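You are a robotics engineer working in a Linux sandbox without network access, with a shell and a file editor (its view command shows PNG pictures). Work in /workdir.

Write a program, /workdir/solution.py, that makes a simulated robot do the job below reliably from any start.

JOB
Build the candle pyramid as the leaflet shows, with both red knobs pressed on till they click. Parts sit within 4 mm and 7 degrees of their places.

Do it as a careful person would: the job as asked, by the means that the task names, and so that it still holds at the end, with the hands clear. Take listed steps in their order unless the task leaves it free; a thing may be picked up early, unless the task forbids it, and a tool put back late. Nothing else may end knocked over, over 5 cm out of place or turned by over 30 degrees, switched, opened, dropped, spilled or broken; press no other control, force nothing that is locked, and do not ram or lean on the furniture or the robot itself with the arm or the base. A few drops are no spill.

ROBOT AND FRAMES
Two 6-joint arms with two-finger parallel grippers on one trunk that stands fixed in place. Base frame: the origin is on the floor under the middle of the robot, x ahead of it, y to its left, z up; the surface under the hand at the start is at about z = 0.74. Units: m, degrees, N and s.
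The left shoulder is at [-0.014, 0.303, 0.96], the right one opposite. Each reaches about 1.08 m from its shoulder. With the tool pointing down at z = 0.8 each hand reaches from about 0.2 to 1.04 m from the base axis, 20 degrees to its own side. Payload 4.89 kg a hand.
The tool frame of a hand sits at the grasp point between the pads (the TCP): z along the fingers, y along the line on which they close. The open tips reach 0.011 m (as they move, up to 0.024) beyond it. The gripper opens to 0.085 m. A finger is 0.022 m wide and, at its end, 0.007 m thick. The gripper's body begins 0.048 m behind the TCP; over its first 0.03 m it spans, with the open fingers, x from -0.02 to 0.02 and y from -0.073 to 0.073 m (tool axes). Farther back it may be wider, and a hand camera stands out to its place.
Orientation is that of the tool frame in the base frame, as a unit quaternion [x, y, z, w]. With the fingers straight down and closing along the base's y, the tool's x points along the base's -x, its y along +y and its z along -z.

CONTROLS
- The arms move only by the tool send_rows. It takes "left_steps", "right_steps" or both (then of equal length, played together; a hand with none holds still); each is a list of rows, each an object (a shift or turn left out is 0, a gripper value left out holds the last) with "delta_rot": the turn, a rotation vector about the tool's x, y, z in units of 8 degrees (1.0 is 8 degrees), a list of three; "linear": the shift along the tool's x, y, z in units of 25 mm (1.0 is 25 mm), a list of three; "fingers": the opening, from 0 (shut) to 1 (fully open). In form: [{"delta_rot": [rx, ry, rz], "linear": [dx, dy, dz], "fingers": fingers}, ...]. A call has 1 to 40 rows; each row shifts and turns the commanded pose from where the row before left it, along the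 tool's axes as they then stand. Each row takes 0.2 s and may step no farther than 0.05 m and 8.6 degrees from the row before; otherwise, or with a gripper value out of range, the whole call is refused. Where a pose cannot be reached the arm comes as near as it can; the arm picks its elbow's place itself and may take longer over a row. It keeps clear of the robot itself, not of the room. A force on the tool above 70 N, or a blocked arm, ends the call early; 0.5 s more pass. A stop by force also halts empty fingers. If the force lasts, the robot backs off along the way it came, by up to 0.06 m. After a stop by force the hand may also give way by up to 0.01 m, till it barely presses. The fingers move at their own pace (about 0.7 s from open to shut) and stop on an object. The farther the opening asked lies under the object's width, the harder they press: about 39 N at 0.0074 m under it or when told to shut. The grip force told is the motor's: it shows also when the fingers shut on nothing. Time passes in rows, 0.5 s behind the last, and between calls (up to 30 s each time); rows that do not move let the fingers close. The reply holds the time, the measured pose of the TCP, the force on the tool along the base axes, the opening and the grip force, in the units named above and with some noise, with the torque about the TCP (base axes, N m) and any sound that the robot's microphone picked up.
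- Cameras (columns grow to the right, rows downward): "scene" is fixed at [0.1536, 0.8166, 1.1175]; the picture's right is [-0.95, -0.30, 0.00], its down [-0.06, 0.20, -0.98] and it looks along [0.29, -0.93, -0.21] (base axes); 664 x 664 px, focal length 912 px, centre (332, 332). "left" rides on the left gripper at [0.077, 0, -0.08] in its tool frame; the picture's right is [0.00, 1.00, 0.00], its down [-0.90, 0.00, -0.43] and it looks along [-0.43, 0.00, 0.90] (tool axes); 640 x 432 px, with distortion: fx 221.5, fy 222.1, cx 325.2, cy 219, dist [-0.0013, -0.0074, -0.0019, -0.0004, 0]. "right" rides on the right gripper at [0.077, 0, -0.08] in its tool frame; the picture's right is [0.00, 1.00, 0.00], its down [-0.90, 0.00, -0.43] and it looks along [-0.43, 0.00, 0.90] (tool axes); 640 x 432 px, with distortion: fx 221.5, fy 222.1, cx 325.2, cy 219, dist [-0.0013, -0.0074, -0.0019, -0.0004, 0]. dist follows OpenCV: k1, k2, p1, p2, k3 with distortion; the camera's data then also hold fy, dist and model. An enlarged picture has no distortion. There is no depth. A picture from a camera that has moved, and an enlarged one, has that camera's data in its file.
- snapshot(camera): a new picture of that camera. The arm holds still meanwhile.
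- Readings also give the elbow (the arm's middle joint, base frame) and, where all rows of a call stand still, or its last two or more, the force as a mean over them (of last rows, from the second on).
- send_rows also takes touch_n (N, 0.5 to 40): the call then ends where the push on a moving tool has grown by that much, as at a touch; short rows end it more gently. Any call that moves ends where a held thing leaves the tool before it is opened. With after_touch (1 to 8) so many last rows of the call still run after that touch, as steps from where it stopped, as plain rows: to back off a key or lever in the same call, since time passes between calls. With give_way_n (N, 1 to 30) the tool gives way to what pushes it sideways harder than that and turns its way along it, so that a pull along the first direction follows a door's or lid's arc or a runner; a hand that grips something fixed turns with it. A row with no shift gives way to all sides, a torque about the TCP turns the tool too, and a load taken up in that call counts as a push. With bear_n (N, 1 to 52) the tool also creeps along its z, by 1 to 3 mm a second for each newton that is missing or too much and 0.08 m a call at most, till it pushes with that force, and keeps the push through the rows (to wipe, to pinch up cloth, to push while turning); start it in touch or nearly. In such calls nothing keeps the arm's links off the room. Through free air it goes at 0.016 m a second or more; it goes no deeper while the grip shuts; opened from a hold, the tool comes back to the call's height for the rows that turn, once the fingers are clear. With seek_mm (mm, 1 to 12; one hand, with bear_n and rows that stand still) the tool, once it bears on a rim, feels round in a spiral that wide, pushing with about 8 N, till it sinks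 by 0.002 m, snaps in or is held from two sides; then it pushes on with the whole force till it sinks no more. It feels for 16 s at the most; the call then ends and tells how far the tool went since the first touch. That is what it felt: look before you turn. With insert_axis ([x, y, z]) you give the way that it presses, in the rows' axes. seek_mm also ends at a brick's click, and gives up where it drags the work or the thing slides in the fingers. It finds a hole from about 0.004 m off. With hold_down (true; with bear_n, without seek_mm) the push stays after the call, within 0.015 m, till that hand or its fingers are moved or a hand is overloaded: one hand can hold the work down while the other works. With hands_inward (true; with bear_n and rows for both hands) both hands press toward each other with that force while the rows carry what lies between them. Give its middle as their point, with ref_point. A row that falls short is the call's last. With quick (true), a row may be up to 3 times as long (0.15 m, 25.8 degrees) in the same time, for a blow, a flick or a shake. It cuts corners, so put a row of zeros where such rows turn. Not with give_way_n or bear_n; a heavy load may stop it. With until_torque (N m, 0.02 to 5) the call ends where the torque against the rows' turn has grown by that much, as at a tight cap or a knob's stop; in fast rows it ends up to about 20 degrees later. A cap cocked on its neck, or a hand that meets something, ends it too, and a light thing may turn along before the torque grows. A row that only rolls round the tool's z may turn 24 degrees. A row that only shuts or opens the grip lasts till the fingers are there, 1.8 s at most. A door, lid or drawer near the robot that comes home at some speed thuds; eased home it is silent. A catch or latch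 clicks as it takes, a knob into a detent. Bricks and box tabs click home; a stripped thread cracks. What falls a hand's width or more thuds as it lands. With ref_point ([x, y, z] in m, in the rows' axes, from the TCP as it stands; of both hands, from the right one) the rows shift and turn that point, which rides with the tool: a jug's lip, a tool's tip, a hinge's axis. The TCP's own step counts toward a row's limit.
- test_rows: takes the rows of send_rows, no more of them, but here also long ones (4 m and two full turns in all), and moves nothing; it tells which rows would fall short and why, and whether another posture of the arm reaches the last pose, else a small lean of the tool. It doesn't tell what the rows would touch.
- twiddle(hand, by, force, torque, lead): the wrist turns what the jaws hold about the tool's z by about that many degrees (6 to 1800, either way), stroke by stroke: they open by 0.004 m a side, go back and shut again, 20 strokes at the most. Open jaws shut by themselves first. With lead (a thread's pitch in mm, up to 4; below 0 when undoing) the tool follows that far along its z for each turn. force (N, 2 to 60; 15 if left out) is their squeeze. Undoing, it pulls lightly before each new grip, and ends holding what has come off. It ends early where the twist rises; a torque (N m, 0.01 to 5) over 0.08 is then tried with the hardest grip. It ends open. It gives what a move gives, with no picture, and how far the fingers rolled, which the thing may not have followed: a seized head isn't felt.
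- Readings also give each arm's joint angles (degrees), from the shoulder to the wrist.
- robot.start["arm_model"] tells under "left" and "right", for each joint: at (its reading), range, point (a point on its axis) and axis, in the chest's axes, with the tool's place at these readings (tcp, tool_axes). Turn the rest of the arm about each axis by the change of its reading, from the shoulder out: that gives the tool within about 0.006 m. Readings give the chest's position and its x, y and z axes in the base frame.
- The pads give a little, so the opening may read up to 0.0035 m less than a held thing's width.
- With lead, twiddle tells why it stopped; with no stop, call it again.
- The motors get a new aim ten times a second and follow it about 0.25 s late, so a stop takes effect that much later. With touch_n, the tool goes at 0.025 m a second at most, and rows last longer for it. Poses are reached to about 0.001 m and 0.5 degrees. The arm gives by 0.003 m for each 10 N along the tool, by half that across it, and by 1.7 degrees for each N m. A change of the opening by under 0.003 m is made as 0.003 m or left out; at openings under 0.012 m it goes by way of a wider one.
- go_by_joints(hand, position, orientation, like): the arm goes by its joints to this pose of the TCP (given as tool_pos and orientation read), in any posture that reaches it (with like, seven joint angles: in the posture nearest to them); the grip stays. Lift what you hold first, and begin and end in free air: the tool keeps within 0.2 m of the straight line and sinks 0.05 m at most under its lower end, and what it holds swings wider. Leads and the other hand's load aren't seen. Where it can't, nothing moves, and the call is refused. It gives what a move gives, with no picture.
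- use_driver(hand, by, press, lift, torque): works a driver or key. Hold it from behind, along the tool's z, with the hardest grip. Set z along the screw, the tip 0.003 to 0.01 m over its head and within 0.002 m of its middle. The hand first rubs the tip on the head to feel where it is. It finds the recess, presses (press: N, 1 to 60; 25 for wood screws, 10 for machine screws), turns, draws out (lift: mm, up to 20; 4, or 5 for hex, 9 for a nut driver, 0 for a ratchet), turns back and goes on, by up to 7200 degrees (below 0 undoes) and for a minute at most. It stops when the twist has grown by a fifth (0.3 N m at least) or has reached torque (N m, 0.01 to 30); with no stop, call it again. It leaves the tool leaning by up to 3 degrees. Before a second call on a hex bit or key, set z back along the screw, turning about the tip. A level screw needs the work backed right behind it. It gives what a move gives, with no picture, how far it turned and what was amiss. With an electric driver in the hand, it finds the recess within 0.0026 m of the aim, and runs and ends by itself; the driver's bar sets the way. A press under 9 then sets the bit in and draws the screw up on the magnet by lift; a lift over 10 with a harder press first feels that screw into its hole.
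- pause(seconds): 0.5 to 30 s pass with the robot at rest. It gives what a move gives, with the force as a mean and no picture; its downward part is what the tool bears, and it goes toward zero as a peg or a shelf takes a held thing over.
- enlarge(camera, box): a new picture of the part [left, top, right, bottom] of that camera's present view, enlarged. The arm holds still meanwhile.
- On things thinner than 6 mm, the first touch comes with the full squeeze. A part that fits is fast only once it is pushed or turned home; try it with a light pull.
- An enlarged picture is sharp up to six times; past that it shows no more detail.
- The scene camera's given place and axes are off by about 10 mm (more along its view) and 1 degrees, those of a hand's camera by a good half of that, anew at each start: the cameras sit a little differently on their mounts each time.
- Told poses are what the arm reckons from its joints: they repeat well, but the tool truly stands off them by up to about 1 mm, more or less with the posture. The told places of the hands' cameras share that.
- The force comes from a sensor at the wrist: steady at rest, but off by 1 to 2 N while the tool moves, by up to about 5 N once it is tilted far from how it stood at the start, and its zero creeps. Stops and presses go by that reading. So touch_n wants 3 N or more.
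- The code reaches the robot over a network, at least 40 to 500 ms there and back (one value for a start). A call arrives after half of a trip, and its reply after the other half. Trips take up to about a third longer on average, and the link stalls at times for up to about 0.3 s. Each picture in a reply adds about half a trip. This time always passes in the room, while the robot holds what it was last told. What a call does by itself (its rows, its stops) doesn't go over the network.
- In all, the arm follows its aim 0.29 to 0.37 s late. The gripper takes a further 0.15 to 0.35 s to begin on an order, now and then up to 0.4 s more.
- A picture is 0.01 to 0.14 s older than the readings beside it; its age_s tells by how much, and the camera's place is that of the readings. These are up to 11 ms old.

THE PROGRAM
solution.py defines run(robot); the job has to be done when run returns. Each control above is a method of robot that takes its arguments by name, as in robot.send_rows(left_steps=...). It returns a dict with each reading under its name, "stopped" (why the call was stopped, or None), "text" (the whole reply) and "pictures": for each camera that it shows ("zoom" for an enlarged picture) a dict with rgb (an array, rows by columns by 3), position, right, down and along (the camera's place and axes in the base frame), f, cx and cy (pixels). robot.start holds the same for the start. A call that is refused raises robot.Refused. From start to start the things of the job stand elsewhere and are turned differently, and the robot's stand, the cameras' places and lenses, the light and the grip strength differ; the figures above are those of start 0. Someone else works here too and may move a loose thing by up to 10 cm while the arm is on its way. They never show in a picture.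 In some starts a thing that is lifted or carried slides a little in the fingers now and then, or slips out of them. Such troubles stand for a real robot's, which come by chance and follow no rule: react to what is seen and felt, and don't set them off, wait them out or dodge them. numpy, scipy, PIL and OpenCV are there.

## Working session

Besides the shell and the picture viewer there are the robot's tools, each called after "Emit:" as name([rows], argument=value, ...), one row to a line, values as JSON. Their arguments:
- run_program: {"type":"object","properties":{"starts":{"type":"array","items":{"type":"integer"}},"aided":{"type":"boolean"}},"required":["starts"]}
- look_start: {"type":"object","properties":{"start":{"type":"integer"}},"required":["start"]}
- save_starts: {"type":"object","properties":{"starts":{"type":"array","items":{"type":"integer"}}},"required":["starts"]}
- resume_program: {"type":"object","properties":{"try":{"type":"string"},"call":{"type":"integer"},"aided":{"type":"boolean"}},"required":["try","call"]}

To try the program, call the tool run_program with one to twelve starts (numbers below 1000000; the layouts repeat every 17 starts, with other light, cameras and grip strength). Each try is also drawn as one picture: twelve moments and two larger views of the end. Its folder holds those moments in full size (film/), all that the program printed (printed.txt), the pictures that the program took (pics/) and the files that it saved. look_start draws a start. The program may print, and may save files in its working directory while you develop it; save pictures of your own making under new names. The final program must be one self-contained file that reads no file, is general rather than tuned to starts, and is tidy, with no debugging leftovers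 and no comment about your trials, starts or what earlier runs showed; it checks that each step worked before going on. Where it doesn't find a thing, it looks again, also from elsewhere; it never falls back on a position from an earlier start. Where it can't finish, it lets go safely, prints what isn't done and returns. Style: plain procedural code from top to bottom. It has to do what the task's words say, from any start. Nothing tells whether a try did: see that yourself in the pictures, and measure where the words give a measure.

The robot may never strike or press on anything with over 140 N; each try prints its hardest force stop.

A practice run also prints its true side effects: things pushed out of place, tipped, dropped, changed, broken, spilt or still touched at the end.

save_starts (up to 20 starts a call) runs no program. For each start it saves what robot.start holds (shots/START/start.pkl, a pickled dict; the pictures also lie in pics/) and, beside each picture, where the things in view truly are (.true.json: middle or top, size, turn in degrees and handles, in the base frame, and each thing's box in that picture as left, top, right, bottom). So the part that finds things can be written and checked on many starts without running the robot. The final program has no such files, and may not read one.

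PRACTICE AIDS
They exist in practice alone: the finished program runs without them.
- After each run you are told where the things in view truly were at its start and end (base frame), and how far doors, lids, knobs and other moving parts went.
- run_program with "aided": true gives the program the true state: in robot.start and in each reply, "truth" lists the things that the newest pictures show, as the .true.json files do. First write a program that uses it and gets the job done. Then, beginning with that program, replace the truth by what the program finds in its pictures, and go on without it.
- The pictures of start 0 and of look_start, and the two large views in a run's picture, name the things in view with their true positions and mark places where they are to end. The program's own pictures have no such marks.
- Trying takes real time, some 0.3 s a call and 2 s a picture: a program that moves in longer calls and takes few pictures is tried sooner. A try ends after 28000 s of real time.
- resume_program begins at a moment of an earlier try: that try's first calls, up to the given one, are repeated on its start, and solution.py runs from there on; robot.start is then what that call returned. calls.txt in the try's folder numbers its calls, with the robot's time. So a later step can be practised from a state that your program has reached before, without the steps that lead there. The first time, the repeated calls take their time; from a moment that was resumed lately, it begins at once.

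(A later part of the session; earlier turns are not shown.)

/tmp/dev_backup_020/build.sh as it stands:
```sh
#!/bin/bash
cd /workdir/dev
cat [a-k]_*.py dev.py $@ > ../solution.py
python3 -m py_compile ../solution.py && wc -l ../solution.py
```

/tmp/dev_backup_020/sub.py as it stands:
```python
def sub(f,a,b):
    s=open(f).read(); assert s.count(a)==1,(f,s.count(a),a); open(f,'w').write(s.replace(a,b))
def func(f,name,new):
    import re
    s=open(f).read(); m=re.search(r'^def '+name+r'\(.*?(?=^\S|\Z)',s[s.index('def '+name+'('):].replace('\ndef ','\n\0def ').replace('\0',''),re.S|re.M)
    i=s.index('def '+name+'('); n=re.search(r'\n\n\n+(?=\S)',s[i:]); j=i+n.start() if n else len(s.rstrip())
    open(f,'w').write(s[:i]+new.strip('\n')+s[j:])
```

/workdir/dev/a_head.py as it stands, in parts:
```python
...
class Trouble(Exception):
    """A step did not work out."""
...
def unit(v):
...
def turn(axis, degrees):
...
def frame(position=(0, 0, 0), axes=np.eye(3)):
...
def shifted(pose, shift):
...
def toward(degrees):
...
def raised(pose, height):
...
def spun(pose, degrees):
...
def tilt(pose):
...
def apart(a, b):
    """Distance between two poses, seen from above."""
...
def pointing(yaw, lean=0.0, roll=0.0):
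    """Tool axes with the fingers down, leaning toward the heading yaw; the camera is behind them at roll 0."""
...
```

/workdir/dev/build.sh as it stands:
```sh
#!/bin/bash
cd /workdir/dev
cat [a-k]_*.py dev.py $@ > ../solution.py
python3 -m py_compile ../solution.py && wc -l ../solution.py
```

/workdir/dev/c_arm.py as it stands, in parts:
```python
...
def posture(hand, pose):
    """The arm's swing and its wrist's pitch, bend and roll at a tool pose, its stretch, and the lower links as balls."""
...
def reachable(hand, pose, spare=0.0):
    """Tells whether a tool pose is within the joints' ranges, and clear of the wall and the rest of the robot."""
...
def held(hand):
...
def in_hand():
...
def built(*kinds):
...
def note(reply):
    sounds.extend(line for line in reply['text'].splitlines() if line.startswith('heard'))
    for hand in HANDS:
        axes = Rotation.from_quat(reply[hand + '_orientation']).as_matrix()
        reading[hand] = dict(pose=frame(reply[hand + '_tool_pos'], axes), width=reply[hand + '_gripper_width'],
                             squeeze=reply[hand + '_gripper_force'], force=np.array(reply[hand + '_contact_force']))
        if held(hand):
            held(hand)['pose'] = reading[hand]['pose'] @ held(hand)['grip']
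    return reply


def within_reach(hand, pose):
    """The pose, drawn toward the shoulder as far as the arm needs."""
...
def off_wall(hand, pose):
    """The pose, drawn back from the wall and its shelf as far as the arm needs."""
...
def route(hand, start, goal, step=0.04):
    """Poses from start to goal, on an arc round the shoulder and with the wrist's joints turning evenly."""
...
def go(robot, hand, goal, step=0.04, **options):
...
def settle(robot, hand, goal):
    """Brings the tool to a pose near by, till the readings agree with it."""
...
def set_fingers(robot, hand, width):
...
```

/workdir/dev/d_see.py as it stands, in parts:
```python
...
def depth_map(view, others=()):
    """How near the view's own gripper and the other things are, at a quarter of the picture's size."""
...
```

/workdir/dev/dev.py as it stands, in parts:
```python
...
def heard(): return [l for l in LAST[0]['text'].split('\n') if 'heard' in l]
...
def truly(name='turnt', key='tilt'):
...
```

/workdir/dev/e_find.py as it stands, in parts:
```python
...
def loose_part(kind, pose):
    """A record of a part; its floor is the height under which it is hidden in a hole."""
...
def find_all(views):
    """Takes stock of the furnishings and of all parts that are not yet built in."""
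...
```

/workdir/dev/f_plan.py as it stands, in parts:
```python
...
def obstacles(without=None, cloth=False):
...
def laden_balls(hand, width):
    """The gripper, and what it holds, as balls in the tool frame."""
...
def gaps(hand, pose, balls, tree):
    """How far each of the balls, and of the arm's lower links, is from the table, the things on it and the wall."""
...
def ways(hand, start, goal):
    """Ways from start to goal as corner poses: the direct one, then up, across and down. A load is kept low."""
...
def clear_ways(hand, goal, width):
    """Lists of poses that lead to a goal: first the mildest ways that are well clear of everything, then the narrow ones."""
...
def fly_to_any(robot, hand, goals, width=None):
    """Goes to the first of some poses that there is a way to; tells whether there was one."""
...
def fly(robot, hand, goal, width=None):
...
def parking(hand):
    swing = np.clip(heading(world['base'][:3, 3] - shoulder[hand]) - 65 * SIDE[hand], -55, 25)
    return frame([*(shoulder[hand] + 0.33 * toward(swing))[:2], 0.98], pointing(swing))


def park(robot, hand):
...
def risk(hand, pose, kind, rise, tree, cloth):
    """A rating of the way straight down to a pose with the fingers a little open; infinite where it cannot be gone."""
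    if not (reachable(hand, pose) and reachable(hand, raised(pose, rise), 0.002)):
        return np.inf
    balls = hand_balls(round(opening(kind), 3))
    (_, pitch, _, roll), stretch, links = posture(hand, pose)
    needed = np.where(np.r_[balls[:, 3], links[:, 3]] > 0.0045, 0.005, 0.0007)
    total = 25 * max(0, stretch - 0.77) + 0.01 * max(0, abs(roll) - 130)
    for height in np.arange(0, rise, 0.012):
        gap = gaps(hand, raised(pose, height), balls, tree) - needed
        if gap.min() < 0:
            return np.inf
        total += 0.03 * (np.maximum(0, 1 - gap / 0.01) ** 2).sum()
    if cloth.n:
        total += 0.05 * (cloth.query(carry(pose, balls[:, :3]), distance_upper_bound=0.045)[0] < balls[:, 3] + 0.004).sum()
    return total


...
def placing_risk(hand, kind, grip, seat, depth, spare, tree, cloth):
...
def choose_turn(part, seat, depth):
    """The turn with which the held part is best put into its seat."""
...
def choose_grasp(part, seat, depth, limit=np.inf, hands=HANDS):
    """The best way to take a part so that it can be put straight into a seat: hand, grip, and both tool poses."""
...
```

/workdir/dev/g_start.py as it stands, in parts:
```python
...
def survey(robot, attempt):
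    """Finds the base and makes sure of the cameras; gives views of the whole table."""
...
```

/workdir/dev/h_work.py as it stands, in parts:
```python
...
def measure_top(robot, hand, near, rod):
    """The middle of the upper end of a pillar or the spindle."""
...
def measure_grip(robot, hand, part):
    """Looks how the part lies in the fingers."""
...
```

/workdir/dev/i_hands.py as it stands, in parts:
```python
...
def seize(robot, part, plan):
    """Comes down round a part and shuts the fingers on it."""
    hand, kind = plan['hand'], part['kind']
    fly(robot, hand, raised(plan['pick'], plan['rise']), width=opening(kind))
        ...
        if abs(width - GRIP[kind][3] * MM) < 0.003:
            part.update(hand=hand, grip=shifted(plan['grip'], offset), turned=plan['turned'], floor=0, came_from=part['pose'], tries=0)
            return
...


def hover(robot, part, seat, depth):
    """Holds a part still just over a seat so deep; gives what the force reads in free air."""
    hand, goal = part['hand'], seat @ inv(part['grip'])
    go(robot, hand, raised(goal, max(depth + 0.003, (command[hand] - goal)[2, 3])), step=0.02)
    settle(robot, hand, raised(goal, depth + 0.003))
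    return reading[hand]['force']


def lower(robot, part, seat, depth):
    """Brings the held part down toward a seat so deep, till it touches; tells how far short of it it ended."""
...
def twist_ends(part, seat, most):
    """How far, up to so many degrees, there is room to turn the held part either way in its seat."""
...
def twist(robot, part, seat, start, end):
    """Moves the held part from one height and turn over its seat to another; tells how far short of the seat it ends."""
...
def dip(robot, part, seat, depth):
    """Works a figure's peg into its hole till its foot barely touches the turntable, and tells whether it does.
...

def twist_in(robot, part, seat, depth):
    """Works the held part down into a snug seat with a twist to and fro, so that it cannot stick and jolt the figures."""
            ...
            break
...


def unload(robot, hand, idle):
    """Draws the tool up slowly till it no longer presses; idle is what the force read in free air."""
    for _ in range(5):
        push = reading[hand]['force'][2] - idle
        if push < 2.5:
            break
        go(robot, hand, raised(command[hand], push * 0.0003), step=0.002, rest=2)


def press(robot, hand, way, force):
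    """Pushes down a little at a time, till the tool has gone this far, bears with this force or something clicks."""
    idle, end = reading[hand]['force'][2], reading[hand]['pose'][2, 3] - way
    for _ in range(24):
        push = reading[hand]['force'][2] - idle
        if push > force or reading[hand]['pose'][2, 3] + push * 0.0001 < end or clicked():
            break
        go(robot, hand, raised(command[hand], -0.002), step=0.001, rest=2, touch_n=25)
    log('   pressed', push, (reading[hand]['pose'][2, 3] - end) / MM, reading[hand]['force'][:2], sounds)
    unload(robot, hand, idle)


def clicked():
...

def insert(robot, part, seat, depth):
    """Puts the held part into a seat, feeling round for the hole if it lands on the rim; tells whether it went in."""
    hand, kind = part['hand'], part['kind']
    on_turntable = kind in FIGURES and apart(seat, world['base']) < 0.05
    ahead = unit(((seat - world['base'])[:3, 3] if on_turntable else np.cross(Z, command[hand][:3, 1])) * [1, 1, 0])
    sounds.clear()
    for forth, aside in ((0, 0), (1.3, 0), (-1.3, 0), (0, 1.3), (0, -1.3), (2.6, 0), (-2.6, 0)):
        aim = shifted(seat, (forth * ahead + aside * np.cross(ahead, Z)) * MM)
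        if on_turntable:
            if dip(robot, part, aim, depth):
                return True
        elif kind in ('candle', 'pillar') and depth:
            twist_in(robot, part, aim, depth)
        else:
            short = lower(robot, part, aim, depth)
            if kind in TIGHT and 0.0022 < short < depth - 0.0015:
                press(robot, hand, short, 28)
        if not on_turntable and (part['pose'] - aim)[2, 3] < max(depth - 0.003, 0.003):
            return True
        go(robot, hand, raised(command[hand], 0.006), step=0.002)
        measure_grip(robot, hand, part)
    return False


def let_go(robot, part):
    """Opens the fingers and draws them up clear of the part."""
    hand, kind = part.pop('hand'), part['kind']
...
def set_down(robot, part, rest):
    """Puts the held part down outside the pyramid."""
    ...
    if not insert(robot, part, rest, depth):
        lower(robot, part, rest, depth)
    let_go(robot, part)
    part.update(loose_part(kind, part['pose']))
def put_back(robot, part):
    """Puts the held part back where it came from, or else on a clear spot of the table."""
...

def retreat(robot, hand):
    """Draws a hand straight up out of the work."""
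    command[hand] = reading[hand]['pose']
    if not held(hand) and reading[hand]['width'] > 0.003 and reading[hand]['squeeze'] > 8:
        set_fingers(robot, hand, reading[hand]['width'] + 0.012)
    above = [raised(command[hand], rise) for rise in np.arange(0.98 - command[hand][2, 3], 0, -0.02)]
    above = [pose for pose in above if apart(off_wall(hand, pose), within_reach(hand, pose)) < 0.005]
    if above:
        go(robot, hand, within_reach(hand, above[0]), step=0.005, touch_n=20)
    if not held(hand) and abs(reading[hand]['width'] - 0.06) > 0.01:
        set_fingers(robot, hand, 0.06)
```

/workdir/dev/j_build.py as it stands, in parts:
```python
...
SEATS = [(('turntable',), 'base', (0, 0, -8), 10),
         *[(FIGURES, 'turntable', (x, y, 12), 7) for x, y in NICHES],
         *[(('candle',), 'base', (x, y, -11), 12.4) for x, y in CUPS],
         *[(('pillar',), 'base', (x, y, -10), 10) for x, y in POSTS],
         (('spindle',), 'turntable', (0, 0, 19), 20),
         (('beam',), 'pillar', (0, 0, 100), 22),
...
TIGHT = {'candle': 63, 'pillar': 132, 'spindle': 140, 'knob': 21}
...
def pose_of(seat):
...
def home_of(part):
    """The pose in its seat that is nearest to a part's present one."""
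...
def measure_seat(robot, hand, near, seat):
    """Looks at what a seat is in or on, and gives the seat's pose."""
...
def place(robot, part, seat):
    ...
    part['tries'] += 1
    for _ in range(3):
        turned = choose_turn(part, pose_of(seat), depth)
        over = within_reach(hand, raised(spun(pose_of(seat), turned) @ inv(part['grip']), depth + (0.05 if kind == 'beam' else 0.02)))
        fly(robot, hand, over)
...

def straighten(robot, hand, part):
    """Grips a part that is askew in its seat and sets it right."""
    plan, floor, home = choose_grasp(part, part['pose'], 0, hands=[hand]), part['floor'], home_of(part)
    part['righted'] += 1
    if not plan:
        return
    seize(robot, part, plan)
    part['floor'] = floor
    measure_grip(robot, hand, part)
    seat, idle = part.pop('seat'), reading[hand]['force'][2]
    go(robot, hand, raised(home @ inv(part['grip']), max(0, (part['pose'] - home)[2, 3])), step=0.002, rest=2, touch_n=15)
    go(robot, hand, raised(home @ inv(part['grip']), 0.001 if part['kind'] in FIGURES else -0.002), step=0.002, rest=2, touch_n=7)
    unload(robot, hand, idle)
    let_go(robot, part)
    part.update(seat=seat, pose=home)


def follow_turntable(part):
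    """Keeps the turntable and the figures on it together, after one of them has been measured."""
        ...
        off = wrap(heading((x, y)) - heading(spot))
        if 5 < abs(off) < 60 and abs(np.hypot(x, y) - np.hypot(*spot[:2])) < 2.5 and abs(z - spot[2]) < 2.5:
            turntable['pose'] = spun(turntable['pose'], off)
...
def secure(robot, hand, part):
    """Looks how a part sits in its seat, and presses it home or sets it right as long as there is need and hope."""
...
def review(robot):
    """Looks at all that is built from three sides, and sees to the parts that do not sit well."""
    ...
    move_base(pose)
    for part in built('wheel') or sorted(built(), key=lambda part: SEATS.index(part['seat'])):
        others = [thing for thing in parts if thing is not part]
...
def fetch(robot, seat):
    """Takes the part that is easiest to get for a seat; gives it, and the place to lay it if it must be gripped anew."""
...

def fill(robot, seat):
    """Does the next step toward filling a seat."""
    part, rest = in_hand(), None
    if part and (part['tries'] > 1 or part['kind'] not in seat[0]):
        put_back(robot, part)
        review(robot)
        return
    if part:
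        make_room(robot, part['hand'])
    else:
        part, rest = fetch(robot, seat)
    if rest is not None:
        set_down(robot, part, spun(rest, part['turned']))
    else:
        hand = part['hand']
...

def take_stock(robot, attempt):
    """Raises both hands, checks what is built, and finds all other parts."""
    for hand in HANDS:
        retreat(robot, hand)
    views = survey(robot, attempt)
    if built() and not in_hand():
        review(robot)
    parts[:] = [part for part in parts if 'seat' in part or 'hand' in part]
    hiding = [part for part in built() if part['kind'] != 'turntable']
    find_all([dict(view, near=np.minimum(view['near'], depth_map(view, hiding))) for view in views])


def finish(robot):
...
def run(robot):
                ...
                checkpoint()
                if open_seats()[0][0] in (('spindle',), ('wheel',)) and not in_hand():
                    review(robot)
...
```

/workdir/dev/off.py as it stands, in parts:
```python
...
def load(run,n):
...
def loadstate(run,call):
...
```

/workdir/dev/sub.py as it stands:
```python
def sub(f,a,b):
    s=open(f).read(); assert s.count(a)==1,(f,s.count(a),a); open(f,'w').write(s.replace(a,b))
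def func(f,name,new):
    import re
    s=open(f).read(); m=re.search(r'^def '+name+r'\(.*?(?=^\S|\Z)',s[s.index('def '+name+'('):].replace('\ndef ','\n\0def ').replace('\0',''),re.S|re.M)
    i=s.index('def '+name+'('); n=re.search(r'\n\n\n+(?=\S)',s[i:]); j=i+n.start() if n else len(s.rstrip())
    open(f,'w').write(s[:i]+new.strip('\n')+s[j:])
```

```bash
cd /workdir/dev && tail -32 ../runs/036_start210/log.txt | cut -c1-220; ls ../runs/036_start210/state* | sort -V | tail -2
```

```text
[1116|698]   top pillar [121, 122] share 0.91 moved [ 0.12  0.41 -0.25] tilt 0.15
[1118|701]    grip 123 0.91 0.91
[1118|701]   grip 123 share 0.91 shift [-0.06 -0.2   0.05] foot [ 0.13 -0.17  0.05] turn [ 0.05  0.17 -0.  ]
[1128|706]   lower [-0.44  0.33  0.59] [ 1.  -0.7  7.1] False []
[1140|716]   inspect knob [124, 125] share 0.7 moved [0.04 0.13 0.44] at [0.71 0.13 0.87] tilt 0.11
[1140|716]   seated knob True 0.25 1.53 0.11 False
[1151|722]    tips [ 0.69  0.63 -6.9 ] []
[1160|727]    pressed 15.4 10.6 [ 0.8 -1. ] ['heard: snap']
[1174|738]   inspect knob [126, 127] share 0.91 moved [ 0.22  0.02 -0.64] at [0.71 0.13 0.87] tilt 0.54
[1174|738]   seated knob True 0.52 0.89 0.54 True
[1196|749] review [128, 129, 130] 0.89 [0.04 0.29 0.29]
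[1196|749]   review turntable 0.94 [0.45 0.01 1.04]
[1196|749]   review snowman 0.83 [0.83 0.62 0.21]
[1196|749]   review tree 0.78 [0.06 0.48 0.21]
[1196|749]   review candle 0.87 [ 0.24 -0.36  0.29]
[1196|749]   review candle 0.89 [ 0.11 -0.63  0.09]
[1196|749]   review candle 0.89 [ 0.15 -0.66  0.2 ]
[1196|749]   review candle 0.83 [ 0.24 -0.26  0.22]
[1196|749]   review pillar 0.74 [0.16 1.27 0.19]
[1196|749]   review pillar 0.85 [0.22 0.94 0.18]
[1196|749]   review spindle 0.88 [0.55 0.92 0.08]
[1196|749]   review beam 0.95 [ 0.29 -0.03  0.29]
[1196|749]   review knob 0.89 [ 0.28 -0.34  1.08]
[1196|749]   review knob 0.79 [0.68 0.78 0.18]
[1196|749] wheel (0, 0, 137) right ('slant', np.float64(-22.5), 'firm', np.float64(9.2), 'cost', np.float64(0.8)) 
[1196|749] TROUBLE the left hand has no clear way
[1205|751] TROUBLE the left hand has no clear way
[1205|751] TROUBLE the left hand has no clear way
[1205|751] TROUBLE the left hand has no clear way
[1205|751] TROUBLE the left hand has no clear way
[1205|751] TROUBLE the left hand has no clear way
[1205|751] real 1576.09
../runs/036_start210/state676.pkl
../runs/036_start210/state738.pkl
```

```bash
cd /workdir/dev && cat > t46.py <<'EOF'
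from off import *
import off
run='036_start210'
loadstate(run,738); v=load(run,130)
command['left']=v['tool']; reading['left']['pose']=v['tool']
h='left'; print(command[h], posture(h,command[h])[:2], reachable(h,command[h]), 'park', parking(h)[:3,3], posture(h,parking(h))[:2], 'right', command['right'][:3,3], 'base', world['base'][:3,3], world['back'][:3,[0,3]].T)
tree, balls = obstacles(cloth=True), laden_balls(h, reading[h]['width'])
print('ends', gaps(h,command[h],balls,tree).min(), gaps(h,parking(h),balls,tree).min())
t=time.time(); W=list(itertools.islice(clear_ways(h,parking(h),None),30)); print(len(W), time.time()-t)
for k,c in enumerate(ways(h,command[h],parking(h))):
    if k>6: break
    P=sum((route(h,a,b,0.012) for a,b in zip(c,c[1:])),[])
    G=np.array([gaps(h,p,balls,tree) for p in P]); i,j=np.unravel_index(G.argmin(),G.shape)
    print(k,[x[:3,3].round(2).tolist() for x in c],G.min(),i,len(P),j,len(balls),P[i][:3,3], [reachable(h,p) for p in P].count(False))
EOF
python3 t46.py; grep -n "test" ../runs/036_start210/log.txt | tail -5 | cut -c1-300; tail -5 ../runs/036_start210/calls.txt
```

```text
[[ 0.3481  0.9374  0.0019  0.7007]
 [ 0.9374 -0.3481 -0.0005  0.1359]
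 [ 0.0002  0.0018 -1.0001  0.9853]
 [ 0.      0.      0.      1.    ]] (array([-12.8901,  -0.1146,  89.9949, -97.4842]), np.float64(0.6452849785396408)) True park [0.3592 0.5595 0.98  ] (array([ 48.9576,  -0.    ,  90.    , -23.9576]), np.float64(0.3305664141441074)) right [0.7472 0.1183 0.9456] base [0.6758 0.0703 0.759 ] [[0.6271 0.779  0.    ]
 [0.6442 0.0169 0.758 ]]
ends 0.019999999999999997 -0.003315631155930223
0 1.1278488636016846
0 [[0.7, 0.14, 0.99], [0.36, 0.56, 0.98]] -0.041681299752623996 29 46 161 160 [0.5146 0.4838 0.9818] 40
1 [[0.7, 0.14, 0.99], [0.7, 0.14, 0.99], [0.34, 0.53, 0.99], [0.36, 0.56, 0.98]] -0.02443647263175105 28 49 161 160 [0.5109 0.4583 0.9853] 41
2 [[0.7, 0.14, 0.99], [0.7, 0.14, 1.01], [0.32, 0.51, 1.01], [0.36, 0.56, 0.98]] -0.03363766251485964 27 53 161 160 [0.5138 0.4269 1.0053] 50
3 [[0.7, 0.14, 0.99], [0.69, 0.12, 1.03], [0.3, 0.48, 1.03], [0.36, 0.56, 0.98]] -0.035811483193862875 29 58 161 160 [0.4956 0.4031 1.0253] 55
4 [[0.7, 0.14, 0.99], [0.7, 0.14, 0.99], [0.34, 0.48, 0.99], [0.34, 0.53, 0.99], [0.36, 0.56, 0.98]] -0.003315631155930223 50 51 161 160 [0.3592 0.5595 0.98  ] 3
5 [[0.7, 0.14, 0.99], [0.7, 0.14, 0.99], [0.62, 0.19, 0.99], [0.34, 0.53, 0.99], [0.36, 0.56, 0.98]] -0.003912831826396537 35 51 161 160 [0.4536 0.4763 0.9853] 26
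6 [[0.7, 0.14, 0.99], [0.67, 0.1, 1.06], [0.28, 0.46, 1.06], [0.36, 0.56, 0.98]] -0.03373681318538374 32 64 161 160 [0.4811 0.3822 1.0553] 61
747 1192.7 s test_rows
748 1196.2 s send_rows
749 1196.5 s enlarge
750 1203.8 s send_rows
751 1205.0 s send_rows
```

```bash
cd /workdir/dev && cat > /tmp/e.py <<'EOF'
from sub import *
sub('f_plan.py', "    return frame([*(shoulder[hand] + 0.33 * toward(swing))[:2], 0.98], pointing(swing))",
    "    return off_wall(hand, frame([*(shoulder[hand] + 0.33 * toward(swing))[:2], 0.98], pointing(swing)))")
sub('f_plan.py', "    (_, pitch, _, roll), stretch, links = posture(hand, pose)", "    (*_, roll), stretch, links = posture(hand, pose)")
func('i_hands.py', 'lower', '''def lower(robot, part, seat, idle):
    """Brings the held part down toward a seat till it touches; tells how far short of it it ended."""
    touched = go(robot, part['hand'], raised(seat @ inv(part['grip']), -0.003), step=0.002, rest=2, touch_n=7)
    log('  lower', (part['pose'] - seat)[:3, 3] / MM, reading[part['hand']]['force'], touched, heard())
    unload(robot, part['hand'], idle)
    return (part['pose'] - seat)[2, 3]
''')
func('i_hands.py', 'hover', '''def hover(robot, part, seat, depth):
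    """Holds a part still just over a seat so deep; gives what the upward force reads in free air."""
    hand, goal = part['hand'], seat @ inv(part['grip'])
    go(robot, hand, raised(goal, max(depth + 0.003, (command[hand] - goal)[2, 3])), step=0.02)
    settle(robot, hand, raised(goal, depth + 0.003))
    return push(hand, 0)
''')
sub('i_hands.py', "def hover(", '''def push(hand, idle):
    """How hard the tool presses down; idle is what the force read in free air."""
    return reading[hand]['force'][2] - idle


def hover(''')
func('i_hands.py', 'dip', '''def dip(robot, part, seat, depth, idle):
    """Works a figure's peg into its hole till its foot barely touches the turntable, and tells whether it does.

    The turntable tips if it is borne on, and a figure that is jolted or dropped may jump out of its hole.
    """
    hand, step, jams = part['hand'], 0.001, 0
    state = (command[hand] @ part['grip'] - seat)[2, 3], 0
    for angle in twist_ends(part, seat, 8) * 14:
        start, state = state, (state[0] - step, angle)
        short = twist(robot, part, seat, start, state)
        touching = push(hand, idle) > 1.8
        twists.append((round(short / MM, 1), round(push(hand, idle), 1), truly()))
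        step, jams = 0 if touching else min(short, 0.0006 if abs(short - depth) < 0.002 else 0.0011), jams + touching
        if jams > 3 or short < (0.0015 if touching else 0.0005):
            break
    log('  dip', (part['pose'] - seat)[:3, 3] / MM, ' '.join(':'.join(map(str, t)) for t in twists)); twists.clear()
    return short < 0.0015
''')
func('i_hands.py', 'twist_in', '''def twist_in(robot, part, seat, depth, idle):
    """Works the held part down into a snug seat with a twist to and fro, so that it cannot stick and jolt the figures."""
    states = zip(np.arange(depth + 0.003, -0.007, -0.0012), itertools.chain([0], itertools.cycle(twist_ends(part, seat, 12))))
    for start, end in itertools.pairwise(states):
        short = twist(robot, part, seat, start, end)
        twists.append((round(short / MM), round(push(part['hand'], idle))))
        if push(part['hand'], idle) > (13 if 0.0012 < short < depth - 0.0012 else 5):
            break
    log('  twist', (part['pose'] - seat)[:3, 3] / MM, ' '.join(f'{a}:{b}' for a, b in twists), twist_ends(part, seat, 12)); twists.clear()
    unload(robot, part['hand'], idle)
''')
func('i_hands.py', 'unload', '''def unload(robot, hand, idle):
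    """Draws the tool up slowly till it no longer presses."""
    for _ in range(5):
        if push(hand, idle) < 2.5:
            break
        go(robot, hand, raised(command[hand], push(hand, idle) * 0.0003), step=0.002, rest=2)
''')
func('i_hands.py', 'press', '''def press(robot, hand, way, force):
    """Pushes down a little at a time, till the tool has gone this far, bears with this force or something clicks."""
    idle, end = push(hand, 0), reading[hand]['pose'][2, 3] - way
    for _ in range(24):
        if push(hand, idle) > force or reading[hand]['pose'][2, 3] + push(hand, idle) * 0.0001 < end or clicked():
            break
        go(robot, hand, raised(command[hand], -0.002), step=0.001, rest=2, touch_n=25)
    log('   pressed', push(hand, idle), (reading[hand]['pose'][2, 3] - end) / MM, reading[hand]['force'][:2], sounds)
    unload(robot, hand, idle)
''')
func('i_hands.py', 'insert', '''def insert(robot, part, seat, depth):
    """Puts the held part into a seat, feeling round for the hole if it lands on the rim; tells whether it went in."""
    hand, kind = part['hand'], part['kind']
    on_turntable = kind in FIGURES and apart(seat, world['base']) < 0.05
    ahead = unit(((seat - world['base'])[:3, 3] if on_turntable else np.cross(Z, command[hand][:3, 1])) * [1, 1, 0])
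    sounds.clear()
    for forth, aside in ((0, 0), (1.5, 0), (-1.5, 0), (0, 1.5), (0, -1.5), (3, 0), (-3, 0)):
        # The turntable slides away from a peg that comes down on the inner rim of a hole, but tips under one on the outer.
        aim = shifted(seat, ((forth - 0.3 * on_turntable) * ahead + aside * np.cross(ahead, Z)) * MM)
        idle = hover(robot, part, aim, depth)
        if on_turntable:
            if dip(robot, part, aim, depth, idle):
                return True
        elif kind in ('candle', 'pillar') and depth:
            twist_in(robot, part, aim, depth, idle)
        else:
            short = lower(robot, part, aim, idle)
            if kind in TIGHT and 0.0022 < short < depth - 0.0015:
                press(robot, hand, short, 28)
        if not on_turntable and (part['pose'] - aim)[2, 3] < max(depth - 0.003, 0.003):
            return True
        for _ in range(3):
            go(robot, hand, raised(command[hand], 0.002), step=0.0005 if on_turntable else 0.002)
        measure_grip(robot, hand, part)
    return False
''')
sub('i_hands.py', """        for _ in range(3):
            go(robot, hand, raised(command[hand], 0.002), step=0.0005 if on_turntable else 0.002)
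""", """        go(robot, hand, raised(command[hand], 0.006), step=0.0005 if on_turntable else 0.002)
""")
sub('i_hands.py', "        lower(robot, part, rest, depth)\n", "        lower(robot, part, rest, hover(robot, part, rest, depth))\n")
sub('i_hands.py', ", came_from=part['pose'], tries=0)", ", came_from=part['pose'])")
func('i_hands.py', 'retreat', '''def retreat(robot, hand):
    """Draws a hand straight up out of the work; a load is kept low."""
    command[hand] = reading[hand]['pose']
    if not held(hand) and reading[hand]['width'] > 0.003 and reading[hand]['squeeze'] > 8:
        set_fingers(robot, hand, reading[hand]['width'] + 0.012)
    above = [raised(command[hand], rise) for rise in np.arange(0.02 if held(hand) else 0.98 - command[hand][2, 3], 0, -0.02)]
    above = [pose for pose in above if apart(off_wall(hand, pose), within_reach(hand, pose)) < 0.005]
    if above:
        go(robot, hand, within_reach(hand, above[0]), step=0.005, touch_n=20)
    if not held(hand) and abs(reading[hand]['width'] - 0.06) > 0.01:
        set_fingers(robot, hand, 0.06)


def free_hand(robot, hand):
    """Takes a hand out of the work, and puts down what it holds."""
    retreat(robot, hand)
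    if held(hand):
        put_back(robot, held(hand))
        retreat(robot, hand)
''')
func('j_build.py', 'place', '''def line_up(robot, part, seat):
    """Carries the held part over its seat and measures both; gives the stages of the way in as poses and depths, and the turn."""
    hand, kind, depth = part['hand'], part['kind'], seat[3] * MM
    for _ in range(3):
        turned = choose_turn(part, pose_of(seat), depth)
        over = within_reach(hand, raised(spun(pose_of(seat), turned) @ inv(part['grip']), depth + (0.05 if kind == 'beam' else 0.02)))
        fly(robot, hand, over)
        target = spun(measure_seat(robot, hand, over, seat), turned)
        stages = [(target, depth)]
        if kind == 'beam':
            stages.insert(0, (frame(measure_top(robot, hand, over, built('spindle')[0]) - 0.010 * Z, target[:3, :3]), 0.010))
        fly(robot, hand, over)
        if not measure_grip(robot, hand, part):
            raise Trouble(f'the {kind} cannot be made out in the fingers')
        if placing_risk(hand, kind, part['grip'], target, depth, 0.005, obstacles(), cKDTree(world['cloth'])) < np.inf:
            return stages, turned
    raise Trouble(f'there is no room to put the {kind} in')


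def place(robot, part, seat):
    """Puts the held part into its seat and lets go."""
    for _ in range(2):
        stages, turned = line_up(robot, part, seat)
        if all(insert(robot, part, *stage) for stage in stages):
            break
    else:
        raise Trouble(f"the {part['kind']} does not go in")
    target, depth = stages[-1]
    part.update(seat=seat, floor=target[2, 3] + depth * (part['kind'] in SUNK), clicked=clicked(), pressed=0, righted=0)
    let_go(robot, part)
    part['pose'] = spun(target, -turned)
''')
func('j_build.py', 'straighten', '''def straighten(robot, hand, part):
    """Grips a part that is askew in its seat and sets it right."""
    plan, floor, home = choose_grasp(part, part['pose'], 0, hands=[hand]), part['floor'], home_of(part)
    part['righted'] += 1
    if not plan:
        return
    seize(robot, part, plan)
    part['floor'] = floor
    measure_grip(robot, hand, part)
    seat, idle = part.pop('seat'), push(hand, 0)
    go(robot, hand, raised(home @ inv(part['grip']), max(0, (part['pose'] - home)[2, 3])), step=0.002, rest=2, touch_n=15)
    if part['kind'] in FIGURES:
        dip(robot, part, home, seat[3] * MM, idle)
    else:
        lower(robot, part, home, idle)
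    let_go(robot, part)
    part.update(seat=seat, pose=home)
''')
sub('j_build.py', "if 5 < abs(off) < 60 and abs(np.hypot(x, y) - np.hypot(*spot[:2])) < 2.5 and abs(z - spot[2]) < 2.5:",
    "if 5 < abs(off) < 60 and abs(np.hypot(x, y) - np.hypot(*spot[:2])) < 3 and abs(z - spot[2]) < 2.5 + 0.2 * min(tilt(part['pose']), 20):")
func('j_build.py', 'fill', '''def fill(robot, seat):
    """Does the next step toward filling a seat."""
    part, rest = fetch(robot, seat)
    hand = part['hand']
    if rest is not None:
        set_down(robot, part, spun(rest, part['turned']))
    else:
        place(robot, part, seat)
        for placed in built(*FIGURES)[::-1] if part['kind'] in FIGURES else [part]:
            secure(robot, hand, placed)
    failed.pop()
    if world.pop('thud', False):
        raise Trouble('something was heard to fall')
''')
sub('j_build.py', "for placed in built(*FIGURES)[::-1] if part['kind'] in FIGURES else [part]:", "for placed in [part] + [figure for figure in built(*FIGURES) if figure is not part and part['kind'] in FIGURES]:")
func('j_build.py', 'take_stock', '''def take_stock(robot, attempt):
    """Frees both hands, checks what is built, and finds all other parts."""
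    for hand in HANDS:
        free_hand(robot, hand)
    world.pop('thud', None)
    views = survey(robot, attempt)
    if built():
        review(robot)
    parts[:] = built()
    hiding = [part for part in built() if part['kind'] != 'turntable']
    find_all([dict(view, near=np.minimum(view['near'], depth_map(view, hiding))) for view in views])
''')
sub('j_build.py', """            retreat(robot, hand)
            if held(hand):
                put_back(robot, held(hand))
            park(robot, hand)""", """            free_hand(robot, hand)
            park(robot, hand)""")
sub('j_build.py', " in (('spindle',), ('wheel',)) and not in_hand():", " in (('spindle',), ('wheel',)):")
sub('c_arm.py', """    for hand in HANDS:
        axes = Rotation""", """    if any('thud' in line for line in reply['text'].splitlines() if line.startswith('heard')):
        world['thud'] = True
    for hand in HANDS:
        axes = Rotation""")
EOF
PYTHONPATH=. python3 /tmp/e.py; grep -n "in_hand\|tries" [a-k]_*.py; grep -n "def put_back" -A8 i_hands.py
```

```text
c_arm.py:60:def in_hand():
e_find.py:285:    if kind == 'turntable' and not (built(*FIGURES) or in_hand()):
162:def put_back(robot, part):
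163-    """Puts the held part back where it came from, or else on a clear spot of the table."""
164-    tree, cloth = obstacles(), cKDTree(world['cloth'])
165-    rests = [part['came_from']] + [spun(rest, a) for rest in resting_places(part) for a in range(0, 360, 30)]
166-    rests = (rest for rest in rests if placing_risk(part['hand'], part['kind'], part['grip'], rest, 0, 0.005, tree, cloth) < np.inf)
167-    set_down(robot, part, next(rests, part['came_from']))
168-
169-
170-def push_home(robot, hand, part):
```

```bash
cd /workdir/dev && cat > /tmp/e.py <<'EOF'
from sub import *
func('i_hands.py', 'set_down', '''def set_down(robot, part, rests):
    """Puts the held part down outside the pyramid, in the first of these poses that there is a way to."""
    hand, kind = part['hand'], part['kind']
    for rest in rests:
        depth = SUNK[kind] * MM if kind in SUNK and tilt(rest) < 8 else 0
        if fly_to_any(robot, hand, [within_reach(hand, raised(rest @ inv(part['grip']), depth + 0.025))]):
            break
    else:
        raise Trouble(f'there is no way to put the {kind} down')
    measure_grip(robot, hand, part)
    if not insert(robot, part, rest, depth):
        lower(robot, part, rest, hover(robot, part, rest, depth))
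    let_go(robot, part)
    part.update(loose_part(kind, part['pose']))
''')
sub('i_hands.py', "    set_down(robot, part, next(rests, part['came_from']))", "    set_down(robot, part, itertools.chain(itertools.islice(rests, 12), [part['came_from']]))")
sub('j_build.py', "set_down(robot, part, spun(rest, part['turned']))", "set_down(robot, part, [spun(rest, part['turned'])])")
sub('j_build.py', "sorted(built(), key=lambda part: SEATS.index(part['seat'])):", "sorted(built(), key=lambda part: part['kind'] not in FIGURES):")
EOF
PYTHONPATH=. python3 /tmp/e.py; python3 t46.py | sed -n 4,6p; ./build.sh && python3 lint.py ../solution.py; grep -n "^def review" -A22 j_build.py | grep -n sorted
```

```text
 [ 0.      0.      0.      1.    ]] (array([-12.8901,  -0.1146,  89.9949, -97.4842]), np.float64(0.6452849785396408)) True park [0.3446 0.5413 0.98  ] (array([ 48.7728,  -0.    ,  90.    , -23.7728]), np.float64(0.31714247026564796)) right [0.7472 0.1183 0.9456] base [0.6758 0.0703 0.759 ] [[0.6271 0.779  0.    ]
 [0.6442 0.0169 0.758 ]]
ends 0.019999999999999997 0.019999999999999997
1926 ../solution.py
unused globals {'os'}
12:161-    for part in built('wheel') or sorted(built(), key=lambda part: part['kind'] not in FIGURES):
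```

```bash
cd /workdir/dev && cat > /tmp/e.py <<'EOF'
from sub import *
sub('j_build.py', "key=lambda part: part['kind'] not in FIGURES):", "key=lambda part: (part['kind'] not in FIGURES, SEATS.index(part['seat']))):")
EOF
PYTHONPATH=. python3 /tmp/e.py; python3 t46.py | sed -n 6,7p; ./build.sh
```

```text
ends 0.019999999999999997 0.019999999999999997
7 1.3617804050445557
1926 ../solution.py
```

Emit:
run_program(starts=[306,307,308,309,311,312])

```text
start 306: the program ran to its end; ended at 1338 s after 981 calls; force stops 0; side effects: none; picture: runs/050_start306/film.png
truly, at the start (base frame, m): pyramid base middle [0.518, -0.315, 0.751], turned 41.0 degrees; thin candle middle [0.442, -0.045, 0.778], turned -90.0 degrees; thin candle middle [0.442, -0.115, 0.778], turned -90.0 degrees; thin candle middle [0.498, -0.045, 0.778], turned -90.0 degrees; thin candle middle [0.498, -0.115, 0.778], turned -90.0 degrees; turned pillar middle [0.555, -0.02, 0.814], turned -90.0 degrees; turned pillar middle [0.555, -0.14, 0.814], turned -90.0 degrees; wooden tree middle [0.302, -0.012, 0.752], turned 87.0 degrees; wooden snowman middle [0.652, -0.155, 0.751], turned 86.0 degrees; thin spindle middle [0.555, -0.08, 0.817], turned -90.0 degrees; white turntable middle [0.435, -0.535, 0.767], turned -90.0 degrees; green beam middle [0.352, -0.575, 0.764], turned -90.0 degrees; vane wheel middle [0.531, -0.691, 0.778], turned 93.0 degrees; round knob middle [0.395, -0.618, 0.768], turned 126.0 degrees; round knob middle [0.345, -0.697, 0.768], turned -114.0 degrees; large peg board middle [0.47, -0.605, 0.749], turned -90.0 degrees
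truly, at the end (base frame, m): pyramid base middle [0.516, -0.313, 0.751], turned 41.0 degrees; thin candle middle [0.511, -0.385, 0.781], turned -127.0 degrees; thin candle middle [0.588, -0.318, 0.781], turned -97.0 degrees; thin candle middle [0.522, -0.241, 0.781], turned -121.0 degrees; thin candle middle [0.444, -0.308, 0.781], turned -97.0 degrees; turned pillar middle [0.463, -0.359, 0.816], turned -136.0 degrees; turned pillar middle [0.569, -0.267, 0.816], turned -121.0 degrees; wooden tree middle [0.494, -0.288, 0.791], turned 87.0 degrees; wooden snowman middle [0.537, -0.338, 0.791], turned 120.0 degrees; thin spindle middle [0.515, -0.313, 0.841], turned -110.0 degrees; white turntable middle [0.516, -0.313, 0.771], turned -140.0 degrees; green beam middle [0.516, -0.313, 0.866], turned 41.0 degrees; vane wheel middle [0.515, -0.313, 0.917], turned 149.0 degrees; round knob middle [0.569, -0.267, 0.883], turned -177.0 degrees; round knob middle [0.463, -0.359, 0.883], turned -58.0 degrees; large peg board middle [0.47, -0.605, 0.749], turned -90.0 degrees
Setback: the tree is not where it was.
The pyramid is built.

start 307: the program ran to its end; ended at 1447 s after 819 calls; force stops 0; side effects: none; picture: runs/050_start307/film.png
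truly, at the start (base frame, m): pyramid base middle [0.639, 0.068, 0.751], turned -53.0 degrees; thin candle middle [0.429, 0.209, 0.778], turned -45.0 degrees; thin candle middle [0.478, 0.159, 0.778], turned -45.0 degrees; thin candle middle [0.469, 0.248, 0.778], turned -45.0 degrees; thin candle middle [0.518, 0.198, 0.778], turned -45.0 degrees; turned pillar middle [0.492, 0.306, 0.814], turned -45.0 degrees; turned pillar middle [0.576, 0.22, 0.814], turned -45.0 degrees; wooden tree middle [0.388, 0.169, 0.778], turned -45.0 degrees; wooden snowman middle [0.437, 0.119, 0.777], turned -45.0 degrees; thin spindle middle [0.534, 0.263, 0.817], turned -45.0 degrees; white turntable middle [0.772, -0.127, 0.767], turned -48.0 degrees; green beam middle [0.737, -0.213, 0.764], turned -48.0 degrees; vane wheel middle [0.968, -0.19, 0.778], turned -121.0 degrees; round knob middle [0.816, -0.229, 0.768], turned 132.0 degrees; round knob middle [0.816, -0.311, 0.768], turned -80.0 degrees; green t-shirt middle [0.614, 0.416, 0.775], its own corners (two of the hem, then the upper outer ends) [[0.56, 0.332, 0.742], [0.634, 0.386, 0.741], [0.715, 0.417, 0.741], [0.521, 0.461, 0.741]], the middle of its top edge [0.655, 0.512, 0.748], 22% lying open
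truly, at the end (base frame, m): pyramid base middle [0.643, 0.07, 0.751], turned -54.0 degrees; thin candle middle [0.43, 0.209, 0.778], turned -45.0 degrees; thin candle middle [0.479, 0.159, 0.778], turned -45.0 degrees; thin candle middle [0.469, 0.248, 0.778], turned -45.0 degrees; thin candle middle [0.519, 0.199, 0.778], turned -45.0 degrees; turned pillar middle [0.492, 0.306, 0.814], turned -45.0 degrees; turned pillar middle [0.577, 0.221, 0.814], turned -45.0 degrees; wooden tree middle [0.669, 0.089, 0.791], turned 119.0 degrees; wooden snowman middle [0.576, 0.155, 0.752], turned 130.0 degrees; thin spindle middle [0.535, 0.263, 0.817], turned -45.0 degrees; white turntable middle [0.643, 0.069, 0.771], turned -53.0 degrees; green beam middle [0.737, -0.213, 0.764], turned -48.0 degrees; vane wheel middle [0.968, -0.19, 0.778], turned -121.0 degrees; round knob middle [0.816, -0.229, 0.768], turned 132.0 degrees; round knob middle [0.816, -0.311, 0.768], turned -80.0 degrees; green t-shirt middle [0.614, 0.416, 0.775], its own corners (two of the hem, then the upper outer ends) [[0.56, 0.332, 0.742], [0.634, 0.386, 0.741], [0.715, 0.417, 0.741], [0.521, 0.461, 0.741]], the middle of its top edge [0.655, 0.512, 0.748], 22% lying open
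Setback: the tree cannot be made out in the fingers.
Setback: the tree is not in its seat.
Setback: the tree slipped out of the fingers.
Setback: the snowman cannot be taken.
Setback: the snowman cannot be taken.
Setback: the snowman cannot be taken.
Setback: the snowman cannot be taken.
Setback: the snowman cannot be taken.
Not done: tree or snowman not in place, candle not in place, candle not in place, candle not in place, candle not in place, pillar not in place, pillar not in place, spindle not in place, beam not in place, knob not in place, knob not in place, wheel not in place.

start 308: the program ran to its end; ended at 1767 s after 930 calls; force stops 0; side effects: none; picture: runs/050_start308/film.png
truly, at the start (base frame, m): pyramid base middle [0.729, 0.023, 0.751], turned -48.0 degrees; thin candle middle [0.521, 0.175, 0.778], turned -45.0 degrees; thin candle middle [0.571, 0.125, 0.778], turned -45.0 degrees; thin candle middle [0.561, 0.214, 0.778], turned -45.0 degrees; thin candle middle [0.61, 0.165, 0.778], turned -45.0 degrees; turned pillar middle [0.583, 0.272, 0.814], turned -45.0 degrees; turned pillar middle [0.668, 0.187, 0.814], turned -45.0 degrees; wooden tree middle [0.497, 0.008, 0.751], turned -58.0 degrees; wooden snowman middle [0.664, 0.111, 0.758], turned 53.0 degrees; thin spindle middle [0.626, 0.23, 0.817], turned -45.0 degrees; white turntable middle [0.865, -0.159, 0.767], turned -38.0 degrees; green beam middle [0.845, -0.248, 0.764], turned -38.0 degrees; vane wheel middle [1.057, -0.205, 0.778], turned 145.0 degrees; round knob middle [0.926, -0.251, 0.768], turned 142.0 degrees; round knob middle [0.953, -0.282, 0.768], turned -46.0 degrees; green t-shirt middle [0.72, 0.381, 0.775], its own corners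 (two of the hem, then the upper outer ends) [[0.667, 0.297, 0.742], [0.74, 0.35, 0.741], [0.821, 0.382, 0.741], [0.627, 0.426, 0.741]], the middle of its top edge [0.762, 0.477, 0.748], 22% lying open
truly, at the end (base frame, m): pyramid base middle [0.729, 0.024, 0.751], turned -49.0 degrees; thin candle middle [0.801, 0.019, 0.781], turned -52.0 degrees; thin candle middle [0.733, 0.095, 0.781], turned -37.0 degrees; thin candle middle [0.724, -0.048, 0.781], turned -51.0 degrees; thin candle middle [0.657, 0.028, 0.781], turned -52.0 degrees; turned pillar middle [0.775, -0.029, 0.816], turned -52.0 degrees; turned pillar middle [0.682, 0.076, 0.816], turned -60.0 degrees; wooden tree middle [0.703, 0.003, 0.791], turned -148.0 degrees; wooden snowman middle [0.754, 0.045, 0.791], turned 93.0 degrees; thin spindle middle [0.728, 0.024, 0.841], turned -66.0 degrees; white turntable middle [0.729, 0.024, 0.771], turned -51.0 degrees; green beam middle [0.728, 0.025, 0.866], turned -49.0 degrees; vane wheel middle [1.057, -0.205, 0.778], turned 145.0 degrees; round knob middle [0.864, -0.13, 0.769], turned 97.0 degrees; round knob middle [0.953, -0.282, 0.768], turned -46.0 degrees
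Setback: the knob slipped out of the fingers.
Setback: the knob cannot be taken.
Setback: the knob cannot be taken.
Setback: the knob cannot be taken.
Setback: the knob cannot be taken.
Setback: the knob cannot be taken.
Not done: knob not in place, knob not in place, wheel not in place.

start 309: the program ran to its end; ended at 1083 s after 811 calls; force stops 0; side effects: none; picture: runs/050_start309/film.png
truly, at the start (base frame, m): pyramid base middle [0.751, 0.036, 0.751], turned 139.0 degrees; thin candle middle [0.503, 0.161, 0.778], turned -46.0 degrees; thin candle middle [0.551, 0.111, 0.778], turned -46.0 degrees; thin candle middle [0.543, 0.2, 0.778], turned -46.0 degrees; thin candle middle [0.591, 0.15, 0.778], turned -46.0 degrees; turned pillar middle [0.566, 0.258, 0.814], turned -46.0 degrees; turned pillar middle [0.65, 0.172, 0.814], turned -46.0 degrees; wooden tree middle [0.361, 0.117, 0.751], turned -65.0 degrees; wooden snowman middle [0.511, 0.071, 0.777], turned -46.0 degrees; thin spindle middle [0.608, 0.215, 0.817], turned -46.0 degrees; white turntable middle [0.804, -0.187, 0.767], turned -41.0 degrees; green beam middle [0.789, -0.289, 0.764], turned 134.0 degrees; vane wheel middle [0.95, -0.198, 0.778], turned -41.0 degrees; round knob middle [0.86, -0.282, 0.768], turned 139.0 degrees; round knob middle [0.905, -0.322, 0.768], turned 139.0 degrees; green t-shirt middle [0.685, 0.345, 0.775], its own corners (two of the hem, then the upper outer ends) [[0.631, 0.261, 0.742], [0.705, 0.315, 0.741], [0.786, 0.346, 0.741], [0.592, 0.39, 0.741]], the middle of its top edge [0.726, 0.442, 0.748], 22% lying open
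truly, at the end (base frame, m): pyramid base middle [0.751, 0.036, 0.751], turned 139.0 degrees; thin candle middle [0.745, 0.108, 0.781], turned -44.0 degrees; thin candle middle [0.679, 0.03, 0.781], turned -69.0 degrees; thin candle middle [0.822, 0.041, 0.781], turned -83.0 degrees; thin candle middle [0.756, -0.036, 0.781], turned -44.0 degrees; turned pillar middle [0.804, -0.01, 0.816], turned -60.0 degrees; turned pillar middle [0.698, 0.082, 0.816], turned -45.0 degrees; wooden tree middle [0.729, 0.01, 0.791], turned 145.0 degrees; wooden snowman middle [0.773, 0.059, 0.791], turned -66.0 degrees; thin spindle middle [0.75, 0.036, 0.841], turned -57.0 degrees; white turntable middle [0.751, 0.035, 0.771], turned -42.0 degrees; green beam middle [0.75, 0.036, 0.866], turned 139.0 degrees; vane wheel middle [0.749, 0.037, 0.917], turned -41.0 degrees; round knob middle [0.804, -0.01, 0.883], turned 157.0 degrees; round knob middle [0.698, 0.082, 0.883], turned 159.0 degrees; green t-shirt middle [0.685, 0.345, 0.775], its own corners (two of the hem, then the upper outer ends) [[0.631, 0.261, 0.742], [0.705, 0.315, 0.741], [0.786, 0.346, 0.741], [0.592, 0.39, 0.741]], the middle of its top edge [0.726, 0.442, 0.748], 22% lying open
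The pyramid is built.

start 311: the program ran to its end; ended at 1612 s after 957 calls; force stops 0; side effects: none; picture: runs/050_start311/film.png
truly, at the start (base frame, m): pyramid base middle [0.63, 0.21, 0.751], turned -50.0 degrees; thin candle middle [0.422, 0.365, 0.778], turned -49.0 degrees; thin candle middle [0.468, 0.312, 0.778], turned -49.0 degrees; thin candle middle [0.464, 0.402, 0.778], turned -49.0 degrees; thin candle middle [0.51, 0.349, 0.778], turned -49.0 degrees; turned pillar middle [0.49, 0.458, 0.814], turned -49.0 degrees; turned pillar middle [0.57, 0.368, 0.814], turned -49.0 degrees; wooden tree middle [0.345, 0.252, 0.752], turned 146.0 degrees; wooden snowman middle [0.489, 0.189, 0.751], turned 82.0 degrees; thin spindle middle [0.53, 0.413, 0.817], turned -49.0 degrees; white turntable middle [0.761, 0.01, 0.767], turned -38.0 degrees; green beam middle [0.741, -0.08, 0.764], turned -38.0 degrees; vane wheel middle [0.907, 0.007, 0.778], turned -38.0 degrees; round knob middle [0.875, -0.117, 0.768], turned -163.0 degrees; round knob middle [0.855, -0.172, 0.768], turned 86.0 degrees; small peg board middle [0.466, 0.357, 0.749], turned -49.0 degrees
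truly, at the end (base frame, m): pyramid base middle [0.63, 0.21, 0.751], turned -50.0 degrees; thin candle middle [0.701, 0.204, 0.781], turned -57.0 degrees; thin candle middle [0.635, 0.282, 0.781], turned -68.0 degrees; thin candle middle [0.558, 0.216, 0.781], turned -79.0 degrees; thin candle middle [0.624, 0.138, 0.781], turned -61.0 degrees; turned pillar middle [0.675, 0.156, 0.816], turned -73.0 degrees; turned pillar middle [0.585, 0.263, 0.816], turned -42.0 degrees; wooden tree middle [0.606, 0.187, 0.791], turned 80.0 degrees; wooden snowman middle [0.653, 0.232, 0.791], turned 43.0 degrees; thin spindle middle [0.629, 0.21, 0.841], turned -64.0 degrees; white turntable middle [0.63, 0.21, 0.771], turned -46.0 degrees; green beam middle [0.63, 0.21, 0.866], turned -49.0 degrees; vane wheel middle [0.629, 0.21, 0.917], turned -14.0 degrees; round knob middle [0.584, 0.263, 0.883], turned -123.0 degrees; round knob middle [0.675, 0.156, 0.883], turned 111.0 degrees; small peg board middle [0.466, 0.357, 0.749], turned -49.0 degrees
Setback: the turntable slipped out of the fingers.
Setback: the tree is not in its seat.
The pyramid is built.

start 312: the program ran to its end; ended at 1279 s after 799 calls; force stops 0; side effects: none; picture: runs/050_start312/film.png
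truly, at the start (base frame, m): pyramid base middle [0.676, 0.07, 0.751], turned 62.0 degrees; thin candle middle [0.39, 0.191, 0.778], turned -46.0 degrees; thin candle middle [0.439, 0.141, 0.778], turned -46.0 degrees; thin candle middle [0.43, 0.23, 0.778], turned -46.0 degrees; thin candle middle [0.479, 0.18, 0.778], turned -46.0 degrees; turned pillar middle [0.454, 0.288, 0.814], turned -46.0 degrees; turned pillar middle [0.538, 0.202, 0.814], turned -46.0 degrees; wooden tree middle [0.471, 0.04, 0.752], turned -140.0 degrees; wooden snowman middle [0.509, 0.055, 0.752], turned 54.0 degrees; thin spindle middle [0.496, 0.245, 0.817], turned -46.0 degrees; white turntable middle [0.782, -0.123, 0.767], turned -49.0 degrees; green beam middle [0.746, -0.208, 0.764], turned -49.0 degrees; vane wheel middle [0.996, -0.181, 0.778], turned -164.0 degrees; round knob middle [0.825, -0.225, 0.768], turned 131.0 degrees; round knob middle [0.846, -0.286, 0.768], turned -121.0 degrees; green t-shirt middle [0.614, 0.416, 0.775], its own corners (two of the hem, then the upper outer ends) [[0.56, 0.332, 0.742], [0.634, 0.386, 0.741], [0.715, 0.417, 0.741], [0.521, 0.461, 0.741]], the middle of its top edge [0.655, 0.512, 0.748], 22% lying open
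truly, at the end (base frame, m): pyramid base middle [0.675, 0.071, 0.751], turned 62.0 degrees; thin candle middle [0.744, 0.092, 0.781], turned -86.0 degrees; thin candle middle [0.696, 0.002, 0.781], turned -86.0 degrees; thin candle middle [0.654, 0.139, 0.781], turned -71.0 degrees; thin candle middle [0.606, 0.049, 0.781], turned -70.0 degrees; turned pillar middle [0.643, 0.009, 0.816], turned -85.0 degrees; turned pillar middle [0.708, 0.133, 0.816], turned -47.0 degrees; wooden tree middle [0.646, 0.087, 0.791], turned -51.0 degrees; wooden snowman middle [0.704, 0.055, 0.791], turned 78.0 degrees; thin spindle middle [0.675, 0.071, 0.841], turned -60.0 degrees; white turntable middle [0.675, 0.071, 0.771], turned -119.0 degrees; green beam middle [0.676, 0.071, 0.866], turned 62.0 degrees; vane wheel middle [0.675, 0.071, 0.917], turned -154.0 degrees; round knob middle [0.708, 0.133, 0.883], turned 148.0 degrees; round knob middle [0.643, 0.009, 0.883], turned -88.0 degrees; green t-shirt middle [0.614, 0.416, 0.775], its own corners (two of the hem, then the upper outer ends) [[0.56, 0.332, 0.742], [0.634, 0.386, 0.741], [0.715, 0.417, 0.741], [0.521, 0.461, 0.741]], the middle of its top edge [0.655, 0.512, 0.748], 22% lying open
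The pyramid is built.
```

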